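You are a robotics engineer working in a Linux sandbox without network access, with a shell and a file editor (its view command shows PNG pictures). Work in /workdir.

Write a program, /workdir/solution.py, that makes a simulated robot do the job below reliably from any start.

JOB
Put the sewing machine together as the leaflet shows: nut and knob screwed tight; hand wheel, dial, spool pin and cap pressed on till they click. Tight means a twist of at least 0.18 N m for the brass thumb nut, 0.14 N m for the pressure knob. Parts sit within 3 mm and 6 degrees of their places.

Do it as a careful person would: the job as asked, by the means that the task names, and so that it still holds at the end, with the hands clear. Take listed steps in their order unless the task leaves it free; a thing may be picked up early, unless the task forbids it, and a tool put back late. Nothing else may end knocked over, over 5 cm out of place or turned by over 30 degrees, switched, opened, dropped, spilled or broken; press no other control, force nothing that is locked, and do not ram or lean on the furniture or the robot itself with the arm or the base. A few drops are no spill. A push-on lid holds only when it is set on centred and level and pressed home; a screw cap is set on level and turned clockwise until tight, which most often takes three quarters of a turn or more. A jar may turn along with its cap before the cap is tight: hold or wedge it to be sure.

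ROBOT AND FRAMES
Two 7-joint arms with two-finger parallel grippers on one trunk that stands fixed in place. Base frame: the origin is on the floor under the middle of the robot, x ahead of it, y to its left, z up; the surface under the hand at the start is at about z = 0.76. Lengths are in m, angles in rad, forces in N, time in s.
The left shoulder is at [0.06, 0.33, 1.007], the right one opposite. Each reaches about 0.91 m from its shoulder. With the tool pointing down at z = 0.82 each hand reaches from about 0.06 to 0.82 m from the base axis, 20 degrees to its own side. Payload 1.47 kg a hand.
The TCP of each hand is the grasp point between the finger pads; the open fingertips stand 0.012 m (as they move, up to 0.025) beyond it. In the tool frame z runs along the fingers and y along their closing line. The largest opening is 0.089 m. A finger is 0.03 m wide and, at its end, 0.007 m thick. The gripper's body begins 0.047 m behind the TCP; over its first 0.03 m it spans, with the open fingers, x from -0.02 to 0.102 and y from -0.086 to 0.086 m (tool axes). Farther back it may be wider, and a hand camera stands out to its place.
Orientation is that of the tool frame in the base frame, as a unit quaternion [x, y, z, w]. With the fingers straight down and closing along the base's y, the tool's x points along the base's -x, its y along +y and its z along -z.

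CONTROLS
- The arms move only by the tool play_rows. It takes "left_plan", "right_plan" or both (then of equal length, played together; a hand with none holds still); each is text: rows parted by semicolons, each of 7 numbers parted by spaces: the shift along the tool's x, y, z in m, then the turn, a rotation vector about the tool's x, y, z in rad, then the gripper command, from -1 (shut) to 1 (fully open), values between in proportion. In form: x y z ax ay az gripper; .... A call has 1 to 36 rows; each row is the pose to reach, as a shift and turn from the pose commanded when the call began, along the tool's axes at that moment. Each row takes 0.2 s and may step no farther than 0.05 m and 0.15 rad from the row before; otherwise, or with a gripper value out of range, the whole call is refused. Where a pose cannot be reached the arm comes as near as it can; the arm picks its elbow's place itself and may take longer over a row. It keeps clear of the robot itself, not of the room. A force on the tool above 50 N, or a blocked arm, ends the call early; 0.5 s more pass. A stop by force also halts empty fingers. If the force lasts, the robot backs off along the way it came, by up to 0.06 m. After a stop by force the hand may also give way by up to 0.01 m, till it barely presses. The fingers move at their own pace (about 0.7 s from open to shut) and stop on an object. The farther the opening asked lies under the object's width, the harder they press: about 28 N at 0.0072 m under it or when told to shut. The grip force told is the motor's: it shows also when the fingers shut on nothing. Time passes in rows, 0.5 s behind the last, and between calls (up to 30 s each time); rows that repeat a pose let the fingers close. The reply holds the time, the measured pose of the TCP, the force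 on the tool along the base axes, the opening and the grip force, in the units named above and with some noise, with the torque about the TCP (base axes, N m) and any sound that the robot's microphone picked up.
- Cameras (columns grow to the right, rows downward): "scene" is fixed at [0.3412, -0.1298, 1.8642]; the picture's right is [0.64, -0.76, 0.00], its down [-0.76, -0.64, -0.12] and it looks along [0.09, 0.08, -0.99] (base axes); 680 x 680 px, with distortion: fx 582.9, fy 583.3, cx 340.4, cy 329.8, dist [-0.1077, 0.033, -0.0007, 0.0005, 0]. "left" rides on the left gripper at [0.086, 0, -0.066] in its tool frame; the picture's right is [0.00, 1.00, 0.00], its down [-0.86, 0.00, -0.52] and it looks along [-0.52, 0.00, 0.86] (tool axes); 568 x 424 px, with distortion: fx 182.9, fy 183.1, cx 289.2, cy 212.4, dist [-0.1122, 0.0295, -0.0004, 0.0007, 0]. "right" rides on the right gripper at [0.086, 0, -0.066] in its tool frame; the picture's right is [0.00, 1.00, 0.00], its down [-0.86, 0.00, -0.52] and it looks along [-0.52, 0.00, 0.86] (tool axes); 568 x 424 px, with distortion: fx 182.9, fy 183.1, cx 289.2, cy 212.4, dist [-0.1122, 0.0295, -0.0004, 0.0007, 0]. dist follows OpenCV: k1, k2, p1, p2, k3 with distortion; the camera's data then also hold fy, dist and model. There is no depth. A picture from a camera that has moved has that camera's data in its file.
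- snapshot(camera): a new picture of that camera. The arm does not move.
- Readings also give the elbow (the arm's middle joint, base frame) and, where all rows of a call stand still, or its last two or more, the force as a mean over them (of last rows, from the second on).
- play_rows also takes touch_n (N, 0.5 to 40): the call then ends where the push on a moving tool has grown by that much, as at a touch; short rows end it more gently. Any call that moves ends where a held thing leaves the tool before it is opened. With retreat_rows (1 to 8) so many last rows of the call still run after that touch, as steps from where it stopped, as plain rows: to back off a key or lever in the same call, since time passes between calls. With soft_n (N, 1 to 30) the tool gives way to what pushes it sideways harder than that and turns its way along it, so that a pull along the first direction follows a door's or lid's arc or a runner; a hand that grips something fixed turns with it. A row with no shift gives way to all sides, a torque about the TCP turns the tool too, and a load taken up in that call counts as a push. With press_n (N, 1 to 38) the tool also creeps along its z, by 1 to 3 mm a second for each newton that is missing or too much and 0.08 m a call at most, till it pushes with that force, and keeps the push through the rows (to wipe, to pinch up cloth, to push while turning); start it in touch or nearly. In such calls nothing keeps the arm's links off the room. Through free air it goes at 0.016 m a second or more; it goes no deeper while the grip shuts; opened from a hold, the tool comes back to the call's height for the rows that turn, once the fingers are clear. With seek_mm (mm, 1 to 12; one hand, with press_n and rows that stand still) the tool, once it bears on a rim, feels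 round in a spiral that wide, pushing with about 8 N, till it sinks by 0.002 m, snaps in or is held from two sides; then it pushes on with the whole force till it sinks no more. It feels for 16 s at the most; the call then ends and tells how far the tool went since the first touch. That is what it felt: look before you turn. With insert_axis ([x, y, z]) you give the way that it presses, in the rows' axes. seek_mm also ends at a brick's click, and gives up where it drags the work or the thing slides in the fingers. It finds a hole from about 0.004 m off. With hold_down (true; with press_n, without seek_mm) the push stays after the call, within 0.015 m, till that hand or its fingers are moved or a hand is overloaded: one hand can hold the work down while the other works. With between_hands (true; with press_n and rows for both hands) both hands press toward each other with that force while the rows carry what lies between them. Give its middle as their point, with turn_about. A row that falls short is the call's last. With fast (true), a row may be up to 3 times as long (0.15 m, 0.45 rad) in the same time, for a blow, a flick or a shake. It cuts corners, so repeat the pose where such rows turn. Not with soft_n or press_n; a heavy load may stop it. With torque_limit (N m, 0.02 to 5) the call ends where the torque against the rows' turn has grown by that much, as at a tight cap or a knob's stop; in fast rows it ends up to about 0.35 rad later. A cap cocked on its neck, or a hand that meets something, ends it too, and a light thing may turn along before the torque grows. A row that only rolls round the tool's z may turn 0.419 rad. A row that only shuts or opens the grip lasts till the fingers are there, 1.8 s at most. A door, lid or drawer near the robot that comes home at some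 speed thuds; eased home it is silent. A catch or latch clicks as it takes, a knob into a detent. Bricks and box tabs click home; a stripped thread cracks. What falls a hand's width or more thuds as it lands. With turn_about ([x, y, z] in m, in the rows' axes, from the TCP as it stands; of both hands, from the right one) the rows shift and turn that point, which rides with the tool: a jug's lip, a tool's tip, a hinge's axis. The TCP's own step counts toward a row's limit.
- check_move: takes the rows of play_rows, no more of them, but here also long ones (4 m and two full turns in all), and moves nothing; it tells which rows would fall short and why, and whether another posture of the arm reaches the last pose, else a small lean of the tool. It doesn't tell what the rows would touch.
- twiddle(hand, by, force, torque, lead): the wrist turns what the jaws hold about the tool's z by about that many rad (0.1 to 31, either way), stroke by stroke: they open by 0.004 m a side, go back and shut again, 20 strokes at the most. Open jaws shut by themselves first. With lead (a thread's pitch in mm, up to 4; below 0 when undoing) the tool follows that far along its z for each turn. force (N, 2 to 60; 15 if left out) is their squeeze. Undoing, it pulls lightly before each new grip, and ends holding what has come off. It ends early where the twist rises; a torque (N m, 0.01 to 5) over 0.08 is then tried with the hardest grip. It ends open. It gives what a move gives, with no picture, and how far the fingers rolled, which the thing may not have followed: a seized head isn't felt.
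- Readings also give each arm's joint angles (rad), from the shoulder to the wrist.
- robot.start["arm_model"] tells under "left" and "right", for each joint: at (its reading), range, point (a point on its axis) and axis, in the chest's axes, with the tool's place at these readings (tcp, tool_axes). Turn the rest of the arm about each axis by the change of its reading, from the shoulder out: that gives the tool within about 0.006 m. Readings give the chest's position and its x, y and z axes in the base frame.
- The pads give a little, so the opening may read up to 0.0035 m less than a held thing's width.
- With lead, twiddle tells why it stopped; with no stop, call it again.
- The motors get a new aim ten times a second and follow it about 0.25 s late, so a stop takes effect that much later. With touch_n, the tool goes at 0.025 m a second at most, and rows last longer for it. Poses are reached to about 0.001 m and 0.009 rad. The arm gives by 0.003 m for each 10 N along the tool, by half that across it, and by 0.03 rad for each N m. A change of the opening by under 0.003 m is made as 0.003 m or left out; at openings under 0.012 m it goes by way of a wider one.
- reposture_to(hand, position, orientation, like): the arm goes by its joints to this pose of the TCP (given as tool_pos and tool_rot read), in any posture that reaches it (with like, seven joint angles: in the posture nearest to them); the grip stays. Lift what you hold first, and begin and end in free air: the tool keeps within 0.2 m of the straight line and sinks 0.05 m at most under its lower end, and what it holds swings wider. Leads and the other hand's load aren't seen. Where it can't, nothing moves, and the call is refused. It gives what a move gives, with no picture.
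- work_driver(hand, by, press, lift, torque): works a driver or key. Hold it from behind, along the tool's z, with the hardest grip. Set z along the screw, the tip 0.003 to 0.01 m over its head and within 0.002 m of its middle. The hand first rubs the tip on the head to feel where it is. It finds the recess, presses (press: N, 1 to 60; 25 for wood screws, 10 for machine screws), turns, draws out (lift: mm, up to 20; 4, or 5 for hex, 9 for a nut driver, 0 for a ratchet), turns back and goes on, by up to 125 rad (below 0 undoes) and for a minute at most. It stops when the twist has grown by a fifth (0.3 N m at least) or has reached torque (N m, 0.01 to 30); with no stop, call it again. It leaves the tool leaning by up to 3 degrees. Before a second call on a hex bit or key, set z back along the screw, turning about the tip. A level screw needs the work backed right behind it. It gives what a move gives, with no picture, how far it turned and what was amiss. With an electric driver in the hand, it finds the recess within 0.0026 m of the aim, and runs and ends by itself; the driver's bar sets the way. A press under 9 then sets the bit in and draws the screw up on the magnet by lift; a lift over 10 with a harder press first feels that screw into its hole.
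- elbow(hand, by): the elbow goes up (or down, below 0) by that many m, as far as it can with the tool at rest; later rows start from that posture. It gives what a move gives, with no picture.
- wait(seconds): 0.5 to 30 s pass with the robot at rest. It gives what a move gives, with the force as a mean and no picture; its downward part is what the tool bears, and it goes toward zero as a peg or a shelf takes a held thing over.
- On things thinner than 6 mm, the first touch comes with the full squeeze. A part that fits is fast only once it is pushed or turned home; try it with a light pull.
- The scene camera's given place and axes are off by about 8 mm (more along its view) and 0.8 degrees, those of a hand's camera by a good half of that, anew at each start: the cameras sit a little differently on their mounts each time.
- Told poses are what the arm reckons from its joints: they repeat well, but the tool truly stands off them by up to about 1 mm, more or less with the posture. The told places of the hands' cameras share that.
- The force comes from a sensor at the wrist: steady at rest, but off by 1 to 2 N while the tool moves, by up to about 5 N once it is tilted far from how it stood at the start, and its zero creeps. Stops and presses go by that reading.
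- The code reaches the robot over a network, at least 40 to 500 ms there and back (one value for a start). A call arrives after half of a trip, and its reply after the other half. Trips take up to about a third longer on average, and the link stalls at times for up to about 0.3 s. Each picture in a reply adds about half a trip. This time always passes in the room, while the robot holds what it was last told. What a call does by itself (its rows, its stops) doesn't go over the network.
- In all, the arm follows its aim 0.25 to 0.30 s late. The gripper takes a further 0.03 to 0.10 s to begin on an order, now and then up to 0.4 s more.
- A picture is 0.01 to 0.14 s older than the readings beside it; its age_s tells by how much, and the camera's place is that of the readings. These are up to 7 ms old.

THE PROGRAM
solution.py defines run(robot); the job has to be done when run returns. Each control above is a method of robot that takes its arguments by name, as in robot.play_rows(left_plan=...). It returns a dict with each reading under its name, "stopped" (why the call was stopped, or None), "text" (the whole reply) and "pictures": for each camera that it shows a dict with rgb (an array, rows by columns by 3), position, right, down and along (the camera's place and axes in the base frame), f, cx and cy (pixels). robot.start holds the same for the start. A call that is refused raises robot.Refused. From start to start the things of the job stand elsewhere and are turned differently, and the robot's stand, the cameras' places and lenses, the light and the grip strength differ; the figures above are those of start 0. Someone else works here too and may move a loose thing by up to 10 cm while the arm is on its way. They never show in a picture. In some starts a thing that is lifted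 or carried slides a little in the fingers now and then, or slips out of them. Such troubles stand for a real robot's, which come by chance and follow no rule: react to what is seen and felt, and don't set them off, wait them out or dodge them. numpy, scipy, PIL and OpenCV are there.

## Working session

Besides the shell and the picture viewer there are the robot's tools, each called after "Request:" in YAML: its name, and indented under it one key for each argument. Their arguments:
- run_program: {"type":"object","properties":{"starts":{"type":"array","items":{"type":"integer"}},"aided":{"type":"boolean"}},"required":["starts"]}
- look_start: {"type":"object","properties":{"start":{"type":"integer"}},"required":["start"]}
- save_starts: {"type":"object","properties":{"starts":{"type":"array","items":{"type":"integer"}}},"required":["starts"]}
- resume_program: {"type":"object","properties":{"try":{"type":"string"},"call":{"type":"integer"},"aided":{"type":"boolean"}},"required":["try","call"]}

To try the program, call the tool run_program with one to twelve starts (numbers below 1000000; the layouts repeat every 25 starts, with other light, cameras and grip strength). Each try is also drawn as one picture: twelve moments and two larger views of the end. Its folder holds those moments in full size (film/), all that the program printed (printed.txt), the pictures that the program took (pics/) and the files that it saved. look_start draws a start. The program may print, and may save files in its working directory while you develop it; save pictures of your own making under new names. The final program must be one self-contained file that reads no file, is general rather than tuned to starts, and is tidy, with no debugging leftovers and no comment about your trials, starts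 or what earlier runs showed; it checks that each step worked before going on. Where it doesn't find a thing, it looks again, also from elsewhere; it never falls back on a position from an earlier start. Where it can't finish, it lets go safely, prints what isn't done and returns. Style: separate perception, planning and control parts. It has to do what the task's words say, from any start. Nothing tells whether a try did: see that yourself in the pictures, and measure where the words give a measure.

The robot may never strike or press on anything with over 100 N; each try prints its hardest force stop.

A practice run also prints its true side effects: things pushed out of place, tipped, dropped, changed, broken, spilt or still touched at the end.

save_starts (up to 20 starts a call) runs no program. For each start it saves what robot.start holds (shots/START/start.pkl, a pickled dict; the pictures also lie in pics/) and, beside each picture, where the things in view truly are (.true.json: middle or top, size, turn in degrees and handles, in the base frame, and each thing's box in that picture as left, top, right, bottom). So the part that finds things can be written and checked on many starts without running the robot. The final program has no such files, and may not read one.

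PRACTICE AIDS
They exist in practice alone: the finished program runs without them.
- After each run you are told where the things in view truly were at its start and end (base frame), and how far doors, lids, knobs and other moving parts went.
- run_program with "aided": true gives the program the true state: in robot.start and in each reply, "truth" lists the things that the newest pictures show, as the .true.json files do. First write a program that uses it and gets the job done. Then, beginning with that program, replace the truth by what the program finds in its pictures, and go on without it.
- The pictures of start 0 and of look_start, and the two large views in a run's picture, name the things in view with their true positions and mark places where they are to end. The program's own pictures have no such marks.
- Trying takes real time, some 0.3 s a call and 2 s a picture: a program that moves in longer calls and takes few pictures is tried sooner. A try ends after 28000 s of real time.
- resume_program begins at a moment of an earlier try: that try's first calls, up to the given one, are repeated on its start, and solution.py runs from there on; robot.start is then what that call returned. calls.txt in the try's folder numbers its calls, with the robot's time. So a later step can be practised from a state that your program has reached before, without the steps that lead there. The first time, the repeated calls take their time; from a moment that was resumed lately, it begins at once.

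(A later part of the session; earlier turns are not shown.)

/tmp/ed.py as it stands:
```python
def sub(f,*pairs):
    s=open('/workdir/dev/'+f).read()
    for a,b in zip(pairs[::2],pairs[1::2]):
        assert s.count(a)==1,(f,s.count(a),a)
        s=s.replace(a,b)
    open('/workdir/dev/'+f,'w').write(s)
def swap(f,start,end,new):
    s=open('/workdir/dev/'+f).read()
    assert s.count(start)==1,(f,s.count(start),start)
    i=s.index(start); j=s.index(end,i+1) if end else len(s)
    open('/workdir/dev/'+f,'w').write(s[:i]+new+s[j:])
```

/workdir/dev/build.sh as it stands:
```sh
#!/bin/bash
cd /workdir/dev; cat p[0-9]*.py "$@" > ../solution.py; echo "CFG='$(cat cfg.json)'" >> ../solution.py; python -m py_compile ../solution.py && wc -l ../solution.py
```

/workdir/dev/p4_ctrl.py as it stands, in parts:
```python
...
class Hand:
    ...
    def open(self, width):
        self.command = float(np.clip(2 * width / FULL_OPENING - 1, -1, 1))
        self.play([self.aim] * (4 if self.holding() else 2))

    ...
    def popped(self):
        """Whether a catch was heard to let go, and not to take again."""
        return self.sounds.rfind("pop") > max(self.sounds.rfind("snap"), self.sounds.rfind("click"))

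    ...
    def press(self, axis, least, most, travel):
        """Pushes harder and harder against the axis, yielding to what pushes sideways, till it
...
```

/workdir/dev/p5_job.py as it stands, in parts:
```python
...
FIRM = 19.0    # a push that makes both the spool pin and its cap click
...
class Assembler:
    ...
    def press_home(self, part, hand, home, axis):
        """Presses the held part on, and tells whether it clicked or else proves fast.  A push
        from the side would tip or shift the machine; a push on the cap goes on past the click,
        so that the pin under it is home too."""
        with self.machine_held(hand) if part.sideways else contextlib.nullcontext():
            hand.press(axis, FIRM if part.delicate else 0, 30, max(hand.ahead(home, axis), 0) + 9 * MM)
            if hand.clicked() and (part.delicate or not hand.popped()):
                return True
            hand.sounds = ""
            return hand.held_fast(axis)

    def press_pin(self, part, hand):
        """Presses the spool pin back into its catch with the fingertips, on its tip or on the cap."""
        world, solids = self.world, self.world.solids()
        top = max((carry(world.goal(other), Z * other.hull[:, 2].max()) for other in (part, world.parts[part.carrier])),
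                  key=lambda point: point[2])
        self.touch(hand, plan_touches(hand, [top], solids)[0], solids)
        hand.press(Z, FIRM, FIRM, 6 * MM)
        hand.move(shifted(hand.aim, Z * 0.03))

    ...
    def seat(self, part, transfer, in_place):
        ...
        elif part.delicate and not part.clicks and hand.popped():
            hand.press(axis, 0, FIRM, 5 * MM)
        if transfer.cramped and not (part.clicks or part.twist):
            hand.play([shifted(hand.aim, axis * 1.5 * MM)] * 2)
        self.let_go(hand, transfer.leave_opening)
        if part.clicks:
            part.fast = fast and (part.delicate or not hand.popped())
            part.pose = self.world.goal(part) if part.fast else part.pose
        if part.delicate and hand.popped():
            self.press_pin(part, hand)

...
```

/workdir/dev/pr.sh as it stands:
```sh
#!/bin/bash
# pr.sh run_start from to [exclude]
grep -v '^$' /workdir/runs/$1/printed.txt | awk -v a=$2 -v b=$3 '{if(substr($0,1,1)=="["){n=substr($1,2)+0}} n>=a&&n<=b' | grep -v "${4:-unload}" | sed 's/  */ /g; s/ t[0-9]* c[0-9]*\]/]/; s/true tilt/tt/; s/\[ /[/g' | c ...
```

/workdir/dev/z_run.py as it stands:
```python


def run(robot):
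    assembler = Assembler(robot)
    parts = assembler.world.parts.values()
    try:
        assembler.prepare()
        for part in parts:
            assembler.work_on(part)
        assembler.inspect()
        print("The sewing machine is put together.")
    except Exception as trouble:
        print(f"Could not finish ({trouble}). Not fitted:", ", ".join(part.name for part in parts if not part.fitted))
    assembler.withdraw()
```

```bash
cd /workdir; grep -a "checkpoint" runs/024_start167/printed.txt; awk '/^#/{n=$1} /^heard/{printf "%s %s %s; ", n,$2,$3}' runs/024_start167/trace.txt; echo; cat dev/p1_kit.py
```

```text
[56 t137 c76] == checkpoint prepared
[86 t243 c91] == checkpoint bobbin case
[116 t311 c108] == checkpoint feed dog
[125 t344 c122] == checkpoint recovered
[149 t402 c133] == checkpoint recovered
[178 t462 c141] == checkpoint lower bobbin
[209 t547 c155] == checkpoint needle plate
[240 t621 c167] == checkpoint machine arm
[269 t677 c175] == checkpoint top cover
[309 t936 c182] == checkpoint brass thumb nut
[365 t1209 c190] == checkpoint pressure knob
[400 t1297 c201] == checkpoint needle bar
[444 t1385 c215] == checkpoint spool pin
[496 t1488 c233] == checkpoint tension dial
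[551 t1604 c254] == checkpoint hand wheel
[580 t1668 c263] == checkpoint winder bobbin
[610 t1740 c272] == checkpoint felt pad
[640 t1824 c285] == checkpoint cotton reel
[682 t1916 c301] == checkpoint spool cap
#431 snap ; #485 snap ; #538 snap ; #603 pop ; #671 snap ; 


# The kit's frame lies on the board under the middle of the bed.  A part's frame lies in the face
# on which it is seated, and the part goes home along its own -z.

TABLE_HEIGHT = 0.76
TABLE_EDGE = -0.215
BOARD_THICKNESS = 9 * MM
BED_HEIGHT = 40 * MM
HEAD = np.array([0, 170, 100]) * MM    # a point in the head of the machine's arm


def board_shape():
    """The table, and the board with its rim and the racks that the parts come on."""
    s = Shape(8.0).box((TABLE_EDGE / MM, 700), (-900, 900), (-60, -9)).box((-170, 170), (-340, 340), (-30, 0))
    s.patch((-160, 160), (-330, 330), 0, "wood", 40).patch((-80, 170), (-150, 150), 0, None)
    for side in (-1, 1):
        s.box(sorted((165 * side, 170 * side)), (-340, 340), (-9, 3))
        s.box((-170, 170), sorted((335 * side, 340 * side)), (-9, 3))
        s.box((-142, -108), (45 * side - 3, 45 * side + 7), (0, 8))
        s.box((96 + 30 * side, 104 + 30 * side), (174, 216), (0, 8))
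    s.box((-144, -126), (186, 214), (0, 4)).box((80, 142), (-236, -213), (0, 10))
    s.box((98, 122), (268, 292), (0, 112)).box((98, 122), (-297, -273), (0, 12.6))
    return s.box((103, 163), (29, 49), (0, 76)).cylinder((-125, -200, 0), 8, (0, 8))


def bed_shape():
    s = Shape(3.0).block((-65.1, 65.1), (-135.2, 135.2), (10, 40), "cream", 14.6, 0, (0, 0, 1), False)
    well = (54.9, 115.1)
    s.box((-65, 65), (-127, well[0]), (0, 40)).box((-57, 57), (-135, 0), (0, 40))
    s.box((-60, 60), (well[1], 135), (0, 40)).box((-48, 32), well, (0, 18.4))
    s.box((-65, -54.5), (0, 125), (0, 40)).box((38.5, 65), (0, 125), (0, 40))
    s.box((-56, -48), well, (0, 36)).box((32, 40), well, (0, 36))
    s.patch((-57, 41), (52, 118), 40, None).patch((-46, 30), (57, 113), 18.4, "hole")
    s.rectangle((-54.5, 38.5), well, 40).rectangle((-48, 32), well, 18.4, 0.3)
    for x in (-48, 32):
        s.line((x, well[0], 36), (x, well[1], 36), weight=0.5)
    s.circle((-26, 85, 23), 19.15).circle((-26, 85, 23), 16.55).cylinder((-26, 85, 0), 19.15, (18, 22))
    for y in (77, 93):
        s.cylinder((14, y, 0), 2.1, (18, 26))
    s.box((-15, 39), (-114, -56), (40, 49.7))
    s.rectangle((-15, 39), (-114, -56), 49.7, 0.3).rectangle((-12, 36), (-111, -59), 49.7, 0.3)
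    return s.lathe([(3.95, 52, 0, None), (3.95, 179.5, 1, None), (0, 179.5, 0, None)], (12, -85, 0))


def case_shape():
    return Shape(1.5).lathe([(0, 0, 0, "black"), (14.6, 0, 0.5, None), (15.9, 1.4, 0.5, "black"),
                             (15.9, 9, 1, "black"), (11.05, 9, 1, "black"), (11.05, 2, 0.3, "black"),
                             (0, 2, 0, None)])


def dog_shape():
    s = Shape(1.5).block((-10, 10), (-13.9, 13.9), (0, 12.9), "brass", 1.5, 0.5)
    for y in (-13, 0, 13):
        s.patch((-9.5, 9.5), (y - 1.8, y + 1.8), 15, None)
        s.block((-9, 9), (y - 1.1, y + 1.1), (12.9, 15), "steel", weights=(0, 0, 0.3))
    for y in (-8, 8):
        s.patch((-3.3, 3.3), (y - 3.3, y + 3.3), 12.9, None)
    for y, (z, up) in ((y, end) for y in (-8, 8) for end in ((12.9, Z), (0, -Z))):
        s.spot((0, y, z), 2.76, up)
    return s


def bobbin_shape():
    s = Shape(1.5).lathe([(3.4, 0, 0, "steel"), (10.1, 0, 1, None), (10.1, 0.8, 0, None),
                          (9.3, 0.8, 0, "pink"), (9.3, 11.2, 0, None), (10.1, 11.2, 0, None),
                          (10.1, 12, 1, "steel"), (3.4, 12, 0, None)])
    return s.spot((0, 0, 12), 2.95).spot((0, 0, 0), 2.95, -Z)


def plate_shape():
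    s = Shape(3.0).block((-45.6, 45.6), (-29.1, 29.1), (0, 4.2), "steel", 0.5, 0.5)
    s.block((-35, 3), (-21.9, -12.1), (4.2, 15.7), "steel", weights=(0.5, 1, 0))
    s.block((-35, 3), (-20.7, -13.3), (15.7, 16.7), "steel", weights=(0, 0, 1))
    for y in (-12.5, 0, 12.5):
        s.patch((11, 33), (y - 2, y + 2), 4.2, None).rectangle((12, 32.3), (y - 1.44, y + 1.44), 4.2)
    return s.spot((6, 0, 4.2), 2.0)


def arm_shape():
    s = Shape(3.0).block((-22.2, 22.2), (-24, 156), (76.4, 115.5), "teal", 4.8, 4.8, (0, 0, 1))
    for side in (-1, 1):
        s.line((22.2 * side, 36, 76.4), (22.2 * side, 148.4, 76.4), side * X, -Z, 1.5)
    s.block((-22.2, 22.2), (-24, 24), (0, 112), "teal", 4.8, 0, (0.3, 1, 0))
    s.block((-28.6, 28.6), (148.4, 192.3), (43, 120.6), "teal", 6.6, 6.6)
    s.patch((-11, 11), (15, 113), 115.5, None)
    s.rectangle((-9.9, 9.9), (16.6, 111.6), 115.5).rectangle((-3.1, 3.1), (16.6, 111.6), 115.5)
    s.spot((0, 0, 115.5), 4.63).spot((-14.3, 170.3, 120.6), 3.75).circle((-14.3, 170.3, 120.6), 5.95)
    s.spot((-22.2, 104.8, 94.5), 3.42, -X).spot((0, -24, 90), 4.4, -Y)
    s.lathe([(2.7, 120.6, 0, None), (2.7, 131.6, 1, None), (0, 131.6, 0, None)], (15.6, 170.2, 0))
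    s.lathe([(2.6, 115.5, 0, None), (2.6, 121.3, 0, None), (1, 123.3, 1, None)], (0, 128.1, 0))
    return s.box((-20, 20), (158, 182), (2, 43))


def cover_shape():
    s = Shape(3.0).block((-19.1, 19.1), (-22.1, 142.1), (0, 10), "cream", 8.3)
    s.patch((-8, 8), (90, 106), 10, None)
    for y, radius in ((0, 4.6), (52, 3.17), (128, 3.5)):
        s.patch((-radius, radius), (y - radius, y + radius), 10, None)
        s.spot((0, y, 10), radius).spot((0, y, 0), radius, -Z)
    return s.lathe([(6.9, 10, 0, None), (6.9, 12.9, 1, "steel"), (2.48, 12.9, 0, "steel"),
                    (2.48, 25.2, 0, None), (1.2, 27.2, 1, None), (0, 27.2, 0, None)], (0, 98, 0))


def knob_shape():
    return Shape(1.5).lathe([(0, 0, 0, "black"), (11.8, 0, 0.5, None), (12.5, 0.7, 0.5, "black"),
                             (12.5, 12.5, 1, "black"), (10.9, 16.3, 1, "black"), (0, 16.3, 0, None)])


def nut_shape():
    s = Shape(1.5).lathe([(4.6, 0, 0, "brass"), (9, 0, 0.5, "brass"), (9, 4.6, 0, "brass"),
                          (13.5, 4.6, 1, "brass"), (13.5, 13.35, 0, None), (12.85, 14, 1, "brass"),
                          (4.6, 14, 0, None)])
    return s.spot((0, 0, 14), 4.1).spot((0, 0, 0), 4.1, -Z)


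def bar_shape():
    return Shape(1.5).lathe([(0, -108, 0, None), (0.8, -108, 0.1, None), (0.8, -85, 0, None),
                             (3, -85, 0, "steel"), (3, 0, 0, None), (7, 0, 1, "steel"),
                             (7, 15, 1, None), (5, 17, 1, "steel"), (0, 17, 0, None)])


def pin_shape():
    return Shape(1.5).lathe([(0, -9, 0, None), (1.5, -9, 0.5, None), (2.8, -7, 0, "steel"),
                             (2.8, 0, 0, None), (8, 0, 1, None), (8, 3.5, 1, "steel"),
                             (3.05, 3.5, 0, "steel"), (3.05, 46, 0, None), (2.1, 48, 0, "steel"),
                             (2.1, 55, 0, None), (1, 56.5, 1, None), (0, 56.5, 0, None)])


def dial_shape():
    return Shape(1.5).lathe([(0, -10.5, 0, None), (1.5, -10.5, 1, None), (3, -8.5, 0, "steel"),
                             (3, 0, 0, "red"), (13.9, 0, 1, "red"), (13.9, 17.3, 0, None),
                             (12.9, 19.3, 1, "red"), (0, 19.3, 0, None)])


def wheel_shape():
    s = Shape(2.0).lathe([(0, -13, 0, None), (2, -13, 1, None), (3.7, -11, 0, "steel"),
                          (3.7, 0, 0, "cream"), (32.9, 0, 1, "cream"), (36, 3, 1, "steel"),
                          (36, 15.1, 1, "cream"), (32.9, 18.1, 1, "cream"), (0, 18.1, 0, None)])
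    return s.circle((0, 0, 18.1), 27.9).circle((0, 0, 18.1), 10)


def felt_shape():
    s = Shape(1.5).lathe([(4.2, 0, 0, "green"), (13.9, 0, 1, "green"), (13.9, 4, 1, "green"),
                          (4.2, 4, 0, None)])
    return s.spot((0, 0, 4), 3.6, paint=None).spot((0, 0, 0), 3.6, -Z, None)


def reel_shape():
    s = Shape(1.5).lathe([(5, 0, 0, "pink"), (10.5, 0, 0, None), (12.4, 0, 1, None), (12.4, 2, 0, "pink"),
                          (12.4, 38, 0, None), (12.4, 40, 1, None), (10.5, 40, 0, "pink"), (5, 40, 0, None)])
    for z, up in ((40, Z), (0, -Z)):
        s.spot((0, 0, z), 3.5, up).circle((0, 0, z), 11, up, weight=0.5)
    return s


def cap_shape():
    s = Shape(1.5).lathe([(3, 0, 0, "white"), (12.05, 0, 1, "white"), (12.05, 8.6, 1, "white"),
                          (10.1, 12, 1, "white"), (0, 12, 0, None)])
    return s.spot((0, 0, 0), 2.4, -Z)


class Grip:
    """Two facing patches by which a part can be held.  In the grip's frame the fingers close
    along y, and the patches span x by z.  A grip with a cost is for a part that has fallen over."""

    def __init__(self, width, z, x=(0, 0), y=0.0, spin=0.0, cost=0.0):
        self.width, self.cost = width * MM, cost
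        self.frame = frame((0, y * MM, 0), turn(Z * spin))
        spans = [np.linspace(a, b, min(max(round(2 * (b - a)), 1), 40)) for a, b in (x, z)]
        self.patch = grid(spans[0], [0], spans[1]) * MM


class Part:
    """A piece of the machine: how it looks and is held, where it comes and where it belongs.

    spins: in how many turns about its z it is the same; flips: either end may be up.
    rack: its pose in the kit as packed, if it has one; seat: its pose on its carrier.
    depth: how far it slides to go home; clicks: it is pressed on; twist: what makes it tight;
    thread: the pitch and length of its thread; blends: its empty seat looks much like it.
    """

    def __init__(self, name, shape, grips, carrier, seat, depth, rack=None, spins=24, flips=False,
                 clicks=False, twist=0.0, thread=(0.0, 0.0), balance=None, blends=False):
        self.name, self.shape, self.grips = name, shape, grips
        self.carrier, self.seat, self.depth, self.rack = carrier, seat, depth * MM, rack
        self.clicks, self.twist, self.flips, self.round = clicks, twist, flips, spins > 2
        self.blends = blends
        self.pitch, self.thread = np.array(thread) * MM
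        self.hull = shape.hull()
        self.middle = (self.hull.min(0) + self.hull.max(0)) / 2
        self.radius = np.linalg.norm(self.hull - self.middle, axis=1).max()
        self.balance = self.middle if balance is None else np.array(balance) * MM
        self.spins = np.array([frame(axes=turn(Z * 2 * math.pi * i / spins)) for i in range(spins)])
        girth = np.linalg.norm(self.hull[:, :2], axis=1)
        body = self.hull[girth > 0.7 * girth.max(), 2]
        self.flip = frame((body.min() + body.max()) * Z, turn(Y * math.pi))
        self.small = self.radius < 0.04
        self.stands = self.hull[:, 2].min() > -MM and self.radius < 0.1
        self.on_post = self.round and self.stands and carrier not in ("bed", "bobbin case")
        self.delicate = carrier == "spool pin"
        self.pivots = self.radius > 0.055
        self.sideways = seat[2, 2] < 0.5
        self.slender = girth.max() < 0.3 * self.radius
        self.pose = None
        self.fast = not (clicks or twist)
        self.handled = self.offered = self.fitted = False


def kit_parts():
    """The parts in the order of the leaflet."""
    by_x = math.pi / 2
    bobbin, bobbin_grips = bobbin_shape(), [Grip(20.2, (0, 12))]
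    return [
        Part("bobbin case", case_shape(), [Grip(31.8, (1.5, 9))], "bed", frame_mm((-26, 85, 18.4)), 5,
             blends=True),
        Part("feed dog", dog_shape(), [Grip(27.8, (1, 12.5), (-8, 8)), Grip(20, (1, 12.5), (-12, 12), 0, by_x)],
             "bed", frame_mm((14, 85, 18.4)), 8, spins=2),
        Part("lower bobbin", bobbin, bobbin_grips, "bobbin case", frame_mm((0, 0, 2.4)), 7, flips=True),
        Part("needle plate", plate_shape(), [Grip(10, (5, 15.5), (-34, 2), -17), Grip(58.2, (0, 4.2), (-45, 45), cost=2)],
             "bed", frame_mm((-8, 85, 36)), 4, frame_mm((100, 195, 8)), spins=1),
        Part("machine arm", arm_shape(), [Grip(44.4, (82, 111), (30, 140), 0, by_x), Grip(48, (8, 72), (-18, 18), cost=2)],
             "bed", frame_mm((12, -85, 40)), 139.5, frame_mm((133, -85, 0)), spins=1, balance=(0, 79, 80)),
        Part("top cover", cover_shape(), [Grip(38.2, (0, 10), (-10, 130), 0, by_x)], "machine arm",
             frame_mm((0, 0, 115.5)), 24, frame_mm((-125, -58, 8)), spins=1),
        Part("brass thumb nut", nut_shape(), [Grip(27, (4.6, 13.3))], "top cover",
             frame_mm((0, 0, 10.3)), 14, twist=0.18, thread=(1.25, 8)),
        Part("pressure knob", knob_shape(), [Grip(25, (1, 12.5))], "machine arm",
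             frame_mm((15.6, 170.2, 120.6)), 11, twist=0.14, thread=(1.0, 6)),
        Part("needle bar", bar_shape(), [Grip(14, (0, 15))], "machine arm",
             frame_mm((-14.3, 170.3, 120.6)), 108, frame_mm((110, 280, 112.3)), balance=(0, 0, 0)),
        Part("spool pin", pin_shape(), [Grip(6.1, (5, 16)), Grip(6.1, (14, 45), cost=2)], "top cover", frame_mm((0, 52, 10)), 9,
             frame_mm((110, -285, 13)), clicks=True),
        Part("tension dial", dial_shape(), [Grip(27.8, (0, 17))], "machine arm",
             frame_mm((-22.2, 104.8, 94.5), -X), 10.5, frame_mm((-125.3, 200, 14), -X), clicks=True),
        Part("hand wheel", wheel_shape(), [Grip(72, (3, 15))], "machine arm",
             frame_mm((0, -24, 90), -Y), 13, frame_mm((111, -215.4, 36.3), -Y), clicks=True),
        Part("winder bobbin", bobbin, bobbin_grips, "top cover", frame_mm((0, 98, 12.9)), 14.3, flips=True),
        Part("felt pad", felt_shape(), [Grip(27.8, (0, 4))], "spool pin", frame_mm((0, 0, 3.5)), 53,
             frame_mm((-125, -200, 8)), flips=True),
        Part("cotton reel", reel_shape(), [Grip(24.8, (2, 38))], "spool pin", frame_mm((0, 0, 7.5)), 49,
             flips=True),
        Part("spool cap", cap_shape(), [Grip(24.1, (0, 8.6))], "spool pin", frame_mm((0, 0, 47.5)), 9,
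             clicks=True),
    ]


LENS = frame((0.0863, 0, -0.0666), turn(-Y * math.asin(0.517)) @ turn(Z * math.pi / 2))
FULL_OPENING = 0.089


def finger_reach(width):
    """How far the fingertips stand beyond the TCP; they swing forward as they shut."""
    return math.sqrt(0.055 ** 2 - (width / 2 - 0.0089) ** 2) - 0.0299


@functools.lru_cache(maxsize=None)
def gripper_boxes(width):
    """The hand at an opening in whole millimetres: boxes in the tool frame, each with the
    margin that is to be kept round it."""
    tip, inner = finger_reach(width * MM) / MM, width / 2
    boxes = []
    for side in (-1, 1):
        for x, y, z, margin in ((15, (0, 7), (-13, 0), 0), (15, (0, 12), (-42, -13), 0),
                                (14, (0, 20), (-58, -42), 1.5), (8, (10, 34), (-70, -50), 3),
                                (8, (25, 50 - 0.2 * inner), (-88, -60), 3)):
            boxes.append(((-x, x), sorted((side * (inner + y[0]), side * (inner + y[1]))),
                          (tip + z[0], tip + z[1]), margin))
    return boxes + [((-22, 37), (-52, 52), (-80, -47), 4), ((-35, 38), (-50, 50), (-200, -80), 5),
                    ((-57, -30), (-18, 18), (-122, -80), 5), ((38, 80), (-8, 8), (-128, -88), 5),
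                    ((74, 116), (-16, 16), (-100, -65), 5)]


@functools.lru_cache(maxsize=None)
def gripper_points(width):
    """Points over the hand's surface, with their margins."""
    points, margins = [], []
    for *spans, margin in gripper_boxes(width):
        ranges = [np.linspace(a, b, math.ceil((b - a) / (5 + 1.5 * margin)) + 1) for a, b in spans]
        block = grid(*ranges)
        points.append(block[((block == block.min(0)) | (block == block.max(0))).any(1)])
        margins.append(np.full(len(points[-1]), margin))
    return np.concatenate(points) * MM, np.concatenate(margins) * MM


@functools.lru_cache(maxsize=None)
def gripper_solids(width):
    """What of a hand stands in its own camera's way."""
    shape = Shape()
    for x, y, z, _ in gripper_boxes(width)[:-2]:
        shape.box(x, y, z, -0.9)
    return shape.solids


class World:
    """What is known of the kit and its parts."""

    def __init__(self):
        self.board, self.bed = board_shape(), bed_shape()
        self.parts = {part.name: part for part in kit_parts()}
        self.kit = None
        self.bed_shift = np.eye(4)

    def pose(self, name):
        return self.kit @ self.bed_shift if name == "bed" else self.parts[name].pose

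    def rack_up(self, kit):
        """Notes where the kit lies, and takes it that what is packed on racks is still there."""
        self.kit = kit
        for part in self.parts.values():
            part.pose = None if part.rack is None else kit @ part.rack

    def goal(self, part):
        carrier = self.pose(part.carrier)
        return None if carrier is None else carrier @ part.seat

    def part_solids(self, *left_out):
        return sum((part.shape.solids.at(part.pose) for part in self.parts.values()
                    if part.pose is not None and part.name not in left_out), Solids())

    def solids(self, *left_out):
        bed = Solids() if "bed" in left_out else self.bed.solids.at(self.pose("bed"))
        return self.board.solids.at(self.kit) + bed + self.part_solids(*left_out)

    def floor(self, points):
        """The height of what a loose part would lie on under these points."""
        solids = self.solids(*[part.name for part in self.parts.values() if part.round or not part.fitted])
        return np.maximum(solids.heights(points), self.kit[2, 3] - BOARD_THICKNESS)

    def over_bed(self, points):
        return (np.abs(carry(inverse(self.pose("bed")), points)[..., :2]) < np.abs(self.bed.skin[:, :2]).max(0)).all(-1)

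    def allows(self, part, pose):
        """Whether a part could be there: over the table, not sunk into it, the board or the
        bed, and on the bed only if the robot has had it."""
        middle = carry(pose, part.middle)
        return (carry(inverse(self.kit), middle)[0] > TABLE_EDGE and (part.handled or not self.over_bed(middle))
                and self.solids(*self.parts).clearance(carry(pose, part.hull)).min() > -5 * MM)

    def carriers(self, part):
        """The names of all that the part is built on, down to the bed."""
        return ["bed"] if part.carrier == "bed" else [part.carrier] + self.carriers(self.parts[part.carrier])

    def riders(self, name):
        return [part for part in self.parts.values() if part.fitted and name in self.carriers(part)]

    def assembly(self, name):
        """The bed or a part with all that has been fitted to it, as one shape."""
        shape = self.bed if name == "bed" else self.parts[name].shape
        for part in self.riders(name):
            shape = shape.joined(part.shape, inverse(self.pose(name)) @ part.pose)
        return shape

    def move(self, name, pose):
        """Notes a new pose of the bed or a part; what is fitted to it goes along."""
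        change = pose @ inverse(self.pose(name))
        for part in self.riders(name):
            part.pose = change @ part.pose
        if name == "bed":
            self.bed_shift = inverse(self.kit) @ pose
        else:
            self.parts[name].pose = pose

    def clamped(self):
        """Whether the nut holds the arm down on the bed."""
        return self.parts["brass thumb nut"].fitted

    def note_fitted(self, part):
        """What is fitted lies squarely on its seat, whatever tilt the pictures suggest; only the
        arm droops till it is clamped."""
        part.fitted = True
        if part.clicks or part.twist:
            part.pose = self.goal(part)
        for name in ["machine arm"] * self.clamped() + ["top cover"] * self.parts["top cover"].fitted:
            other, goal = self.parts[name], self.goal(self.parts[name])
            axes = turn_between(other.pose[:3, 2], goal[:3, 2]) @ other.pose[:3, :3]
            pose = frame(carry(other.pose, other.middle) - axes @ other.middle, axes)
            self.move(name, shifted(pose, -goal[:3, 2] * carry(inverse(goal), pose[:3, 3])[2]))

    def swing(self):
        """How far the arm's head stands beside its place over the bed."""
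        arm = self.parts["machine arm"]
        return carry(inverse(self.goal(arm)) @ arm.pose, HEAD)[0]

    def at_seat(self, part, pose):
        goal = self.goal(part)
        return goal is not None and np.linalg.norm(carry(pose, part.middle) - carry(goal, part.middle)) < 5 * MM

    def at_rack(self, part, pose):
        return part.rack is not None and np.linalg.norm((pose - self.kit @ part.rack)[:3, 3]) < 5 * MM

    def seat_offset(self, part):
        """How far the part lies beside the axis of its seat, and how far before the seat."""
        offset = carry(inverse(self.goal(part)), part.pose[:3, 3])
        return np.linalg.norm(offset[:2]), offset[2]
```

```bash
cd /workdir/dev; mkdir -p bak22; cp p*.py q_dev.py z_run.py bak22/; cat > /tmp/e12.py <<'EOF'
exec(open('/tmp/ed.py').read())
f='/workdir/dev/p5_job.py'
sub(f,'''        """Presses the held part on, and tells whether it clicked or else proves fast.  A push
        from the side would tip or shift the machine; a push on the cap goes on past the click,
        so that the pin under it is home too."""''','''        """Presses the held part on, and tells whether it clicked or else proves fast.  A push
        from the side would tip or shift the machine if that were not held."""''',
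'''            hand.press(axis, FIRM if part.delicate else 0, 30, max(''','''            hand.press(axis, 0, 30, max(''',
'''        if part.delicate and hand.popped():
            self.press_pin(part, hand)''','''        if part.delicate and (part.clicks or hand.popped()):
            self.press_pin(part, hand)''',
'''        """Presses the spool pin back into its catch with the fingertips, on its tip or on the cap."""''',
'''        """Presses on the spool pin's tip, or on its cap, with the fingertips, so that the pin is
        in its catch whatever it went through as parts were put on it."""''')
EOF
python /tmp/e12.py; echo '{"until":null,"state":"024_start167/state_640.pkl"}' > cfg.json; ./build.sh q_dev.py; grep -n "^#\?640\b" ../runs/024_start167/calls.txt; sed -n 638,643p ../runs/024_start167/calls.txt | cut -c1-200
```

```text
2938 ../solution.py
640:640 1824.1 s snapshot
638 1819.9 s snapshot
639 1823.8 s play_rows
640 1824.1 s snapshot
641 1830.0 s play_rows
642 1830.3 s snapshot
643 1835.2 s play_rowsTraceback (most recent call last):
  File "/tmp/e12.py", line 3, in <module>
    sub(f,'''        """Presses the held part on, and tells whether it clicked or else proves fast.  A push
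    ~~~^^^^^^^^^^^^^^^^^^^^^^^^^^^^^^^^^^^^^^^^^^^^^^^^^^^^^^^^^^^^^^^^^^^^^^^^^^^^^^^^^^^^^^^^^^^^^^^^^^^^
            from the side would tip or shift the machine; a push on the cap goes on past the click,
            ^^^^^^^^^^^^^^^^^^^^^^^^^^^^^^^^^^^^^^^^^^^^^^^^^^^^^^^^^^^^^^^^^^^^^^^^^^^^^^^^^^^^^^^
    ...<7 lines>...
    '''        """Presses on the spool pin's tip, or on its cap, with the fingertips, so that the pin is
    ^^^^^^^^^^^^^^^^^^^^^^^^^^^^^^^^^^^^^^^^^^^^^^^^^^^^^^^^^^^^^^^^^^^^^^^^^^^^^^^^^^^^^^^^^^^^^^^^^^^^
            in its catch whatever it went through as parts were put on it."""''')
            ^^^^^^^^^^^^^^^^^^^^^^^^^^^^^^^^^^^^^^^^^^^^^^^^^^^^^^^^^^^^^^^^^^^^^
  File "<string>", line 2, in sub
FileNotFoundError: [Errno 2] No such file or directory: '/workdir/dev//workdir/dev/p5_job.py'
```

```bash
cd /workdir/dev; sed -i "s#f='/workdir/dev/p5_job.py'#f='p5_job.py'#" /tmp/e12.py; python /tmp/e12.py; ./build.sh q_dev.py; diff bak22/p5_job.py p5_job.py
```

```text
2938 ../solution.py
397,398c397
<         from the side would tip or shift the machine; a push on the cap goes on past the click,
<         so that the pin under it is home too."""
---
>         from the side would tip or shift the machine if that were not held."""
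400c399
<             hand.press(axis, FIRM if part.delicate else 0, 30, max(hand.ahead(home, axis), 0) + 9 * MM)
---
>             hand.press(axis, 0, 30, max(hand.ahead(home, axis), 0) + 9 * MM)
407c406,407
<         """Presses the spool pin back into its catch with the fingertips, on its tip or on the cap."""
---
>         """Presses on the spool pin's tip, or on its cap, with the fingertips, so that the pin is
>         in its catch whatever it went through as parts were put on it."""
463c463
<         if part.delicate and hand.popped():
---
>         if part.delicate and (part.clicks or hand.popped()):
```

Request:
resume_program:
  try: "024_start167"
  call: 640
  aided: true

```text
start 167: the program ran to its end; ended at 2056 s after 118 calls; force stops 0; side effects: none; picture: runs/028_start167/film.png
truly, at the start (base frame, m): feed dog middle [0.488, 0.319, 0.777], turned 73.0 degrees; bobbin case middle [0.645, 0.399, 0.77], turned 25.0 degrees; pink bobbin middle [0.593, 0.364, 0.775], turned 166.0 degrees; pink bobbin middle [0.612, 0.467, 0.766], turned -31.0 degrees; needle plate middle [0.605, 0.245, 0.785], turned -90.0 degrees; machine arm middle [0.639, 0.049, 0.834], turned -90.0 degrees; top cover middle [0.38, 0.052, 0.79], turned -90.0 degrees; needle bar middle [0.615, 0.33, 0.836], turned -90.0 degrees; felt pad middle [0.38, -0.15, 0.779], turned -90.0 degrees; pink cotton reel middle [0.547, -0.227, 0.789], turned 128.0 degrees; brass thumb nut middle [0.484, -0.126, 0.776], turned -87.0 degrees; pressure knob middle [0.314, 0.222, 0.768], turned 80.0 degrees; hand wheel middle [0.616, -0.168, 0.805], turned -180.0 degrees; tension dial middle [0.375, 0.25, 0.783], turned -90.0 degrees; spool pin middle [0.615,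 -0.235, 0.805], turned -90.0 degrees; spool cap middle [0.329, -0.053, 0.772], turned 29.0 degrees
truly, at the end (base frame, m): pink bobbin middle [0.516, 0.066, 0.943], turned -61.0 degrees; needle plate middle [0.498, 0.139, 0.813], turned -90.0 degrees; machine arm middle [0.518, 0.053, 0.874], turned -90.0 degrees; top cover middle [0.516, 0.029, 0.937], turned -91.0 degrees; needle bar middle [0.504, 0.14, 0.883], turned 152.0 degrees; felt pad middle [0.516, 0.022, 0.94], turned -14.0 degrees; pink cotton reel middle [0.516, 0.022, 0.962], turned -91.0 degrees; brass thumb nut middle [0.516, -0.031, 0.941], turned 170.0 degrees; pressure knob middle [0.533, 0.139, 0.938], turned -9.0 degrees; hand wheel middle [0.516, -0.058, 0.899], turned -179.0 degrees; tension dial middle [0.489, 0.075, 0.904], turned -90.0 degrees; spool cap middle [0.516, 0.021, 0.989], turned -57.0 degrees
```

```bash
cd /workdir; dev/pr.sh 028_start167 640 770 "ease" | cut -c1-170 | head -90; awk '/^#/{n=$1} /^heard/{printf "%s %s %s; ", n,$2,$3}' runs/028_start167/trace.txt
```

```text
[640] ===== spool cap
[647] examine spool cap 3 0.81 0.68 0.99 546.57 at [329.5 -52.9 772.1] tilt 38.2 ERR [0.5 0.1 0.1] tt 39
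[647] misplacement spool cap [-188.2 -74.21 -215.24] 38.81
[647] misplacement spool cap [-188.2 -74.21 -215.24] 38.81
[647] plan right True False 5.34 [13.8 0. 26.65] [0. 15. 0.]
[651] hover 0.72 226.49 [-1. 0. -0. -0. -0. -0.] at [328.6 -52.8 772. ] tilt 38.2 ERR [-0.4 0.2 0. ] tt 39
[655] shut 24.0 24.1 [0.1 -0.04 -0.07] [-0. -0.4 0.2 -0.1 0.4 -0.1] 27.7
[656] gripped 0.8 213.56 [0.2 0.2 -0.1 -0. -0.8 -0. ] at [328.7 -53.1 771.9] tilt 39.0 ERR [-0.3 -0.1 -0.1] tt 39
[658] load 24.0 0.74 223.56 [-0.4 0. -0. 0. -1.3 0. ] at [328.8 -52.9 807. ] tilt 39.7 ERR [-0.2 0.1 0. ] tt 39
[658] now at [328.5 -53.1 807.2] tilt 38.2 ERR [-0.5 -0.1 0.2] tt 39
[660] load 24.0 0.65 222.14 [-0.4 0.1 -0. 0. -0.7 0. ] at [519. 20.8 1006.8] tilt 1.3 ERR [0. 0.8 -0.2] tt 1
[660] now at [518.8 21. 1007.2] tilt 1.1 ERR [-0.2 1. 0.2] tt 1
[660] machine machine arm 0.73 1611.57 [-0.2 0.1 -0. -0. -0. -0. ]
[675] seated (np.float64(0.6770259012603703), np.float64(228.5658658708753), array([0.7, -0.4, 3.4, -2.3, -1.4, -2.4]), 'at [518.3 21.2 990.7] tilt 2.3 ERR [0.3 0.2 -1.3]
[675] press 0.0 0.0 [0. 0. 0. 0. 0. 0.] [0. 0. 0.] 
[676] press 0.2 -0.14 [0. -0.1 0.1 -0.1 -0.1 0. ] [0.02 -0.01 0.2 ] 
[677] press 1.44 0.26 [0.1 0.2 -0.3 -0.1 -0.1 -0. ] [-0.13 -0.15 1.44] 
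[678] press 2.6 0.36 [0.3 0.4 -0.4 0. -0.1 0.1] [-0.23 -0.32 2.6 ] 
[679] press 3.64 0.47 [-0.3 0. -0.5 0.1 -0.2 -0. ] [0.13 0.1 3.64] 
[680] press 4.55 0.66 [0.4 0.4 -0.7 0.1 -0.4 -0. ] [-0.17 -0.17 4.55] 
[681] press 5.0 1.27 [-0.3 -0.1 -1.3 0.1 -0.2 -0. ] [-0.66 -0.32 5.01] snap
[682] unload [0.2 0.8 4.4 0.3 -0.2 0.1] [-1.03 -0.6 3.87] snap
[683] unload [-0.2 0.6 3.2 0.3 -0.2 0.1] [-0.17 0.31 2.23] snap
[688] press 0.0 0.0 [0. 0. 0. 0. 0. 0.] [0. 0. 0.] snap
[689] press 1.41 0.1 [0. 0.1 -0.1 0. 0. 0. ] [-0.06 -0.15 1.41] snap
[690] press 3.18 0.2 [0. 0.2 -0.2 0.1 -0.1 -0. ] [-0.1 -0.26 3.18] snap
[691] press 4.29 0.3 [0.2 0.4 -0.3 0.1 -0.1 -0. ] [-0.22 -0.29 4.29] snap
[692] press 5.8 0.3 [-0.2 0.2 -0.3 0.1 -0.2 0.2] [0.14 -0.21 5.8 ] snap
[693] press 6.95 0.4 [0.1 -0.1 -0.4 -0.2 -0.4 0.2] [0.08 0.08 6.95] snap
[694] press 8.16 0.5 [0. 0.4 -0.5 -0.2 -0.4 0.2] [-0.05 0.13 8.16] snap
[695] press 8.36 0.5 [0. 0.4 -0.5 -0.2 -0.4 0.2] [0.15 0.23 8.36] snap
[696] press 10.41 0.8 [0.1 0.6 -0.8 -0. -0.7 0.2] [0.14 0.12 10.41] snap
[697] press 11.36 0.8 [0.9 0.8 -0.8 0.1 -0.7 0.2] [0.07 0.03 11.36] snap
[698] press 11.62 0.9 [0.9 0.8 -0.9 0.1 -0.7 0.2] [0.09 0. 11.62] snap
[699] press 12.88 1.0 [1.1 1.3 -1. -0. -0.8 -0. ] [0.1 0.08 12.88] snap
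[700] press 13.91 1.7 [0.3 0.7 -1.7 0.1 -0.7 -0. ] [-2.11 -1.15 13.91] snapsnap
[701] press 14.76 1.7 [0.2 0.8 -1.7 0.1 -0.7 -0. ] [-1.55 -1.42 14.76] snapsnap
[702] press 15.83 1.7 [0. 0.5 -1.7 0.2 -1. -0. ] [-1.02 -0.44 15.83] snapsnap
[703] press 17.14 1.8 [0.2 0.8 -1.8 0.1 -0.9 -0. ] [-1.44 -1.33 17.14] snapsnap
[704] press 18.29 1.8 [-0.2 0.5 -1.8 0.2 -1.1 0.2] [-0.34 -0.48 18.29] snapsnap
[705] press 19.45 1.8 [0. 0.5 -1.8 0.2 -1.1 0.2] [-0.95 -0.42 19.45] snapsnap
[706] unload [0.8 1.4 10.8 0.1 -0.9 -0. ] [0.81 0.09 14.08] snapsnap
[707] unload [0.6 1.2 7.6 0.1 -0.7 -0. ] [0.95 0.88 10.33] snapsnap
[708] unload [0.4 1.1 5.1 -0.1 -0.5 -0. ] [1.33 0.55 6.91] snapsnap
[709] unload [-0. 0.9 3.2 -0.2 -0.4 -0. ] [1.71 0.75 5.36] snapsnap
[710] unload [-0.2 0.6 1.8 -0.1 -0.3 0.2] [1.35 1.37 3.08] snapsnap
[711] unload [-0.5 0.4 0.7 -0.3 -0.2 0.2] [0.83 0.84 1.96] snapsnap
[716] refresh bed 0.69 5197.72 [0.1 -0. -0. -0. 0. -0. ] False
[716] refresh machine arm 0.72 4012.13 [-0. 0.1 -0.3 -0. 0. -0. ] at [518.2 53.7 874.1] tilt 0.6 ERR [-1.8 0.7 0.1] tt 0
[716] refresh top cover 0.76 1959.62 [0. 0. -0. -0. -0. -0.] at [517.7 29.4 937.1] tilt 0.6 ERR [-0.3 0.4 0.1] tt 0
[716] swing 3.87
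[716] examine spool cap 2 0.77 0.68 0.99 421.15 at [517.3 21.4 988.6] tilt 0.0 ERR [-0.7 0.4 -0.4] tt 0
[716] misplacement spool cap [-0.66 -0.04 1.58] 0.64
[716] misplacement spool cap [-0.66 -0.04 1.58] 0.64
[722] refresh bed 0.66 4978.07 [0.3 -0.4 -0.1 -0. 0. -0.1] False
[722] refresh machine arm 0.67 3753.21 [0.1 -0.2 -0.5 -0. -0. 0. ] at [518.6 53.1 874.6] tilt 0.2 ERR [-1.4 0.1 0.6] tt 0
[722] refresh top cover 0.62 1739.24 [0.1 -0.4 -0. -0. 0. 0. ] at [517.8 28.8 937.9] tilt 0.2 ERR [-0.2 -0.2 0.9] tt 0
[722] swing 3.9
[727] shove 0.07 False
[728] shove 0.21 False
[729] shove 0.24 False
[730] shove 0.24 False
[731] shove 0.33 False
[732] shove 0.33 False
[733] shove 0.42 False
[734] shove 0.2 False
[735] shove 0.63 False
[736] shove 2.44 0.0
[737] shove 3.04 0.5
[738] shove 5.1 0.9
[739] shove 5.25 1.5
[740] shove 5.29 2.01
[741] shove 5.43 2.52
[742] shove 7.5 3.42
[743] shove 5.57 3.81
[748] refresh bed 0.62 5428.54 [-2. -0.4 0. -0. -0. 1.3] False
[748] refresh machine arm 0.64 4164.7 [0.1 -0. 0.2 -0. -0. 0. ] at [516.6 53. 874.9] tilt 0.1 ERR [-1.4 0. 0.9] tt 0
[748] refresh top cover 0.65 2056.73 [-0.1 0.1 -0. -0. -0. -0.1] at [516.3 28.8 938.1] tilt 0.1 ERR [0.3 -0.2 1.1] tt 0
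[748] swing 0.37
[748] == checkpoint spool cap
[754] refresh bed 0.74 7834.54 [-0.2 0.6 -0.1 -0. -0. 0. ] False
[754] refresh machine arm 0.72 5985.23 [0. 0.1 -0.2 0. -0. 0. ] at [516.4 53.7 874.6] tilt 0.1 ERR [-1.6 0.7 0.6] tt 0
[754] refresh top cover 0.74 3191.0 [-0.1 -0.2 -0. -0. 0. -0.1] at [516. 29.3 937.9] tilt 0.1 ERR [-0. 0.3 0.9] tt 0
[754] swing 0.05
[754] inspect bobbin case 0.16 0.0
[754] inspect feed dog 0.16 0.0
[754] inspect lower bobbin 0.16 0.0
[754] inspect needle plate 0.65 553.89
[754] inspect machine arm 0.66 743.09
[754] inspect top cover 0.82 1179.39
#681 snap ; #700 snap ; 
```

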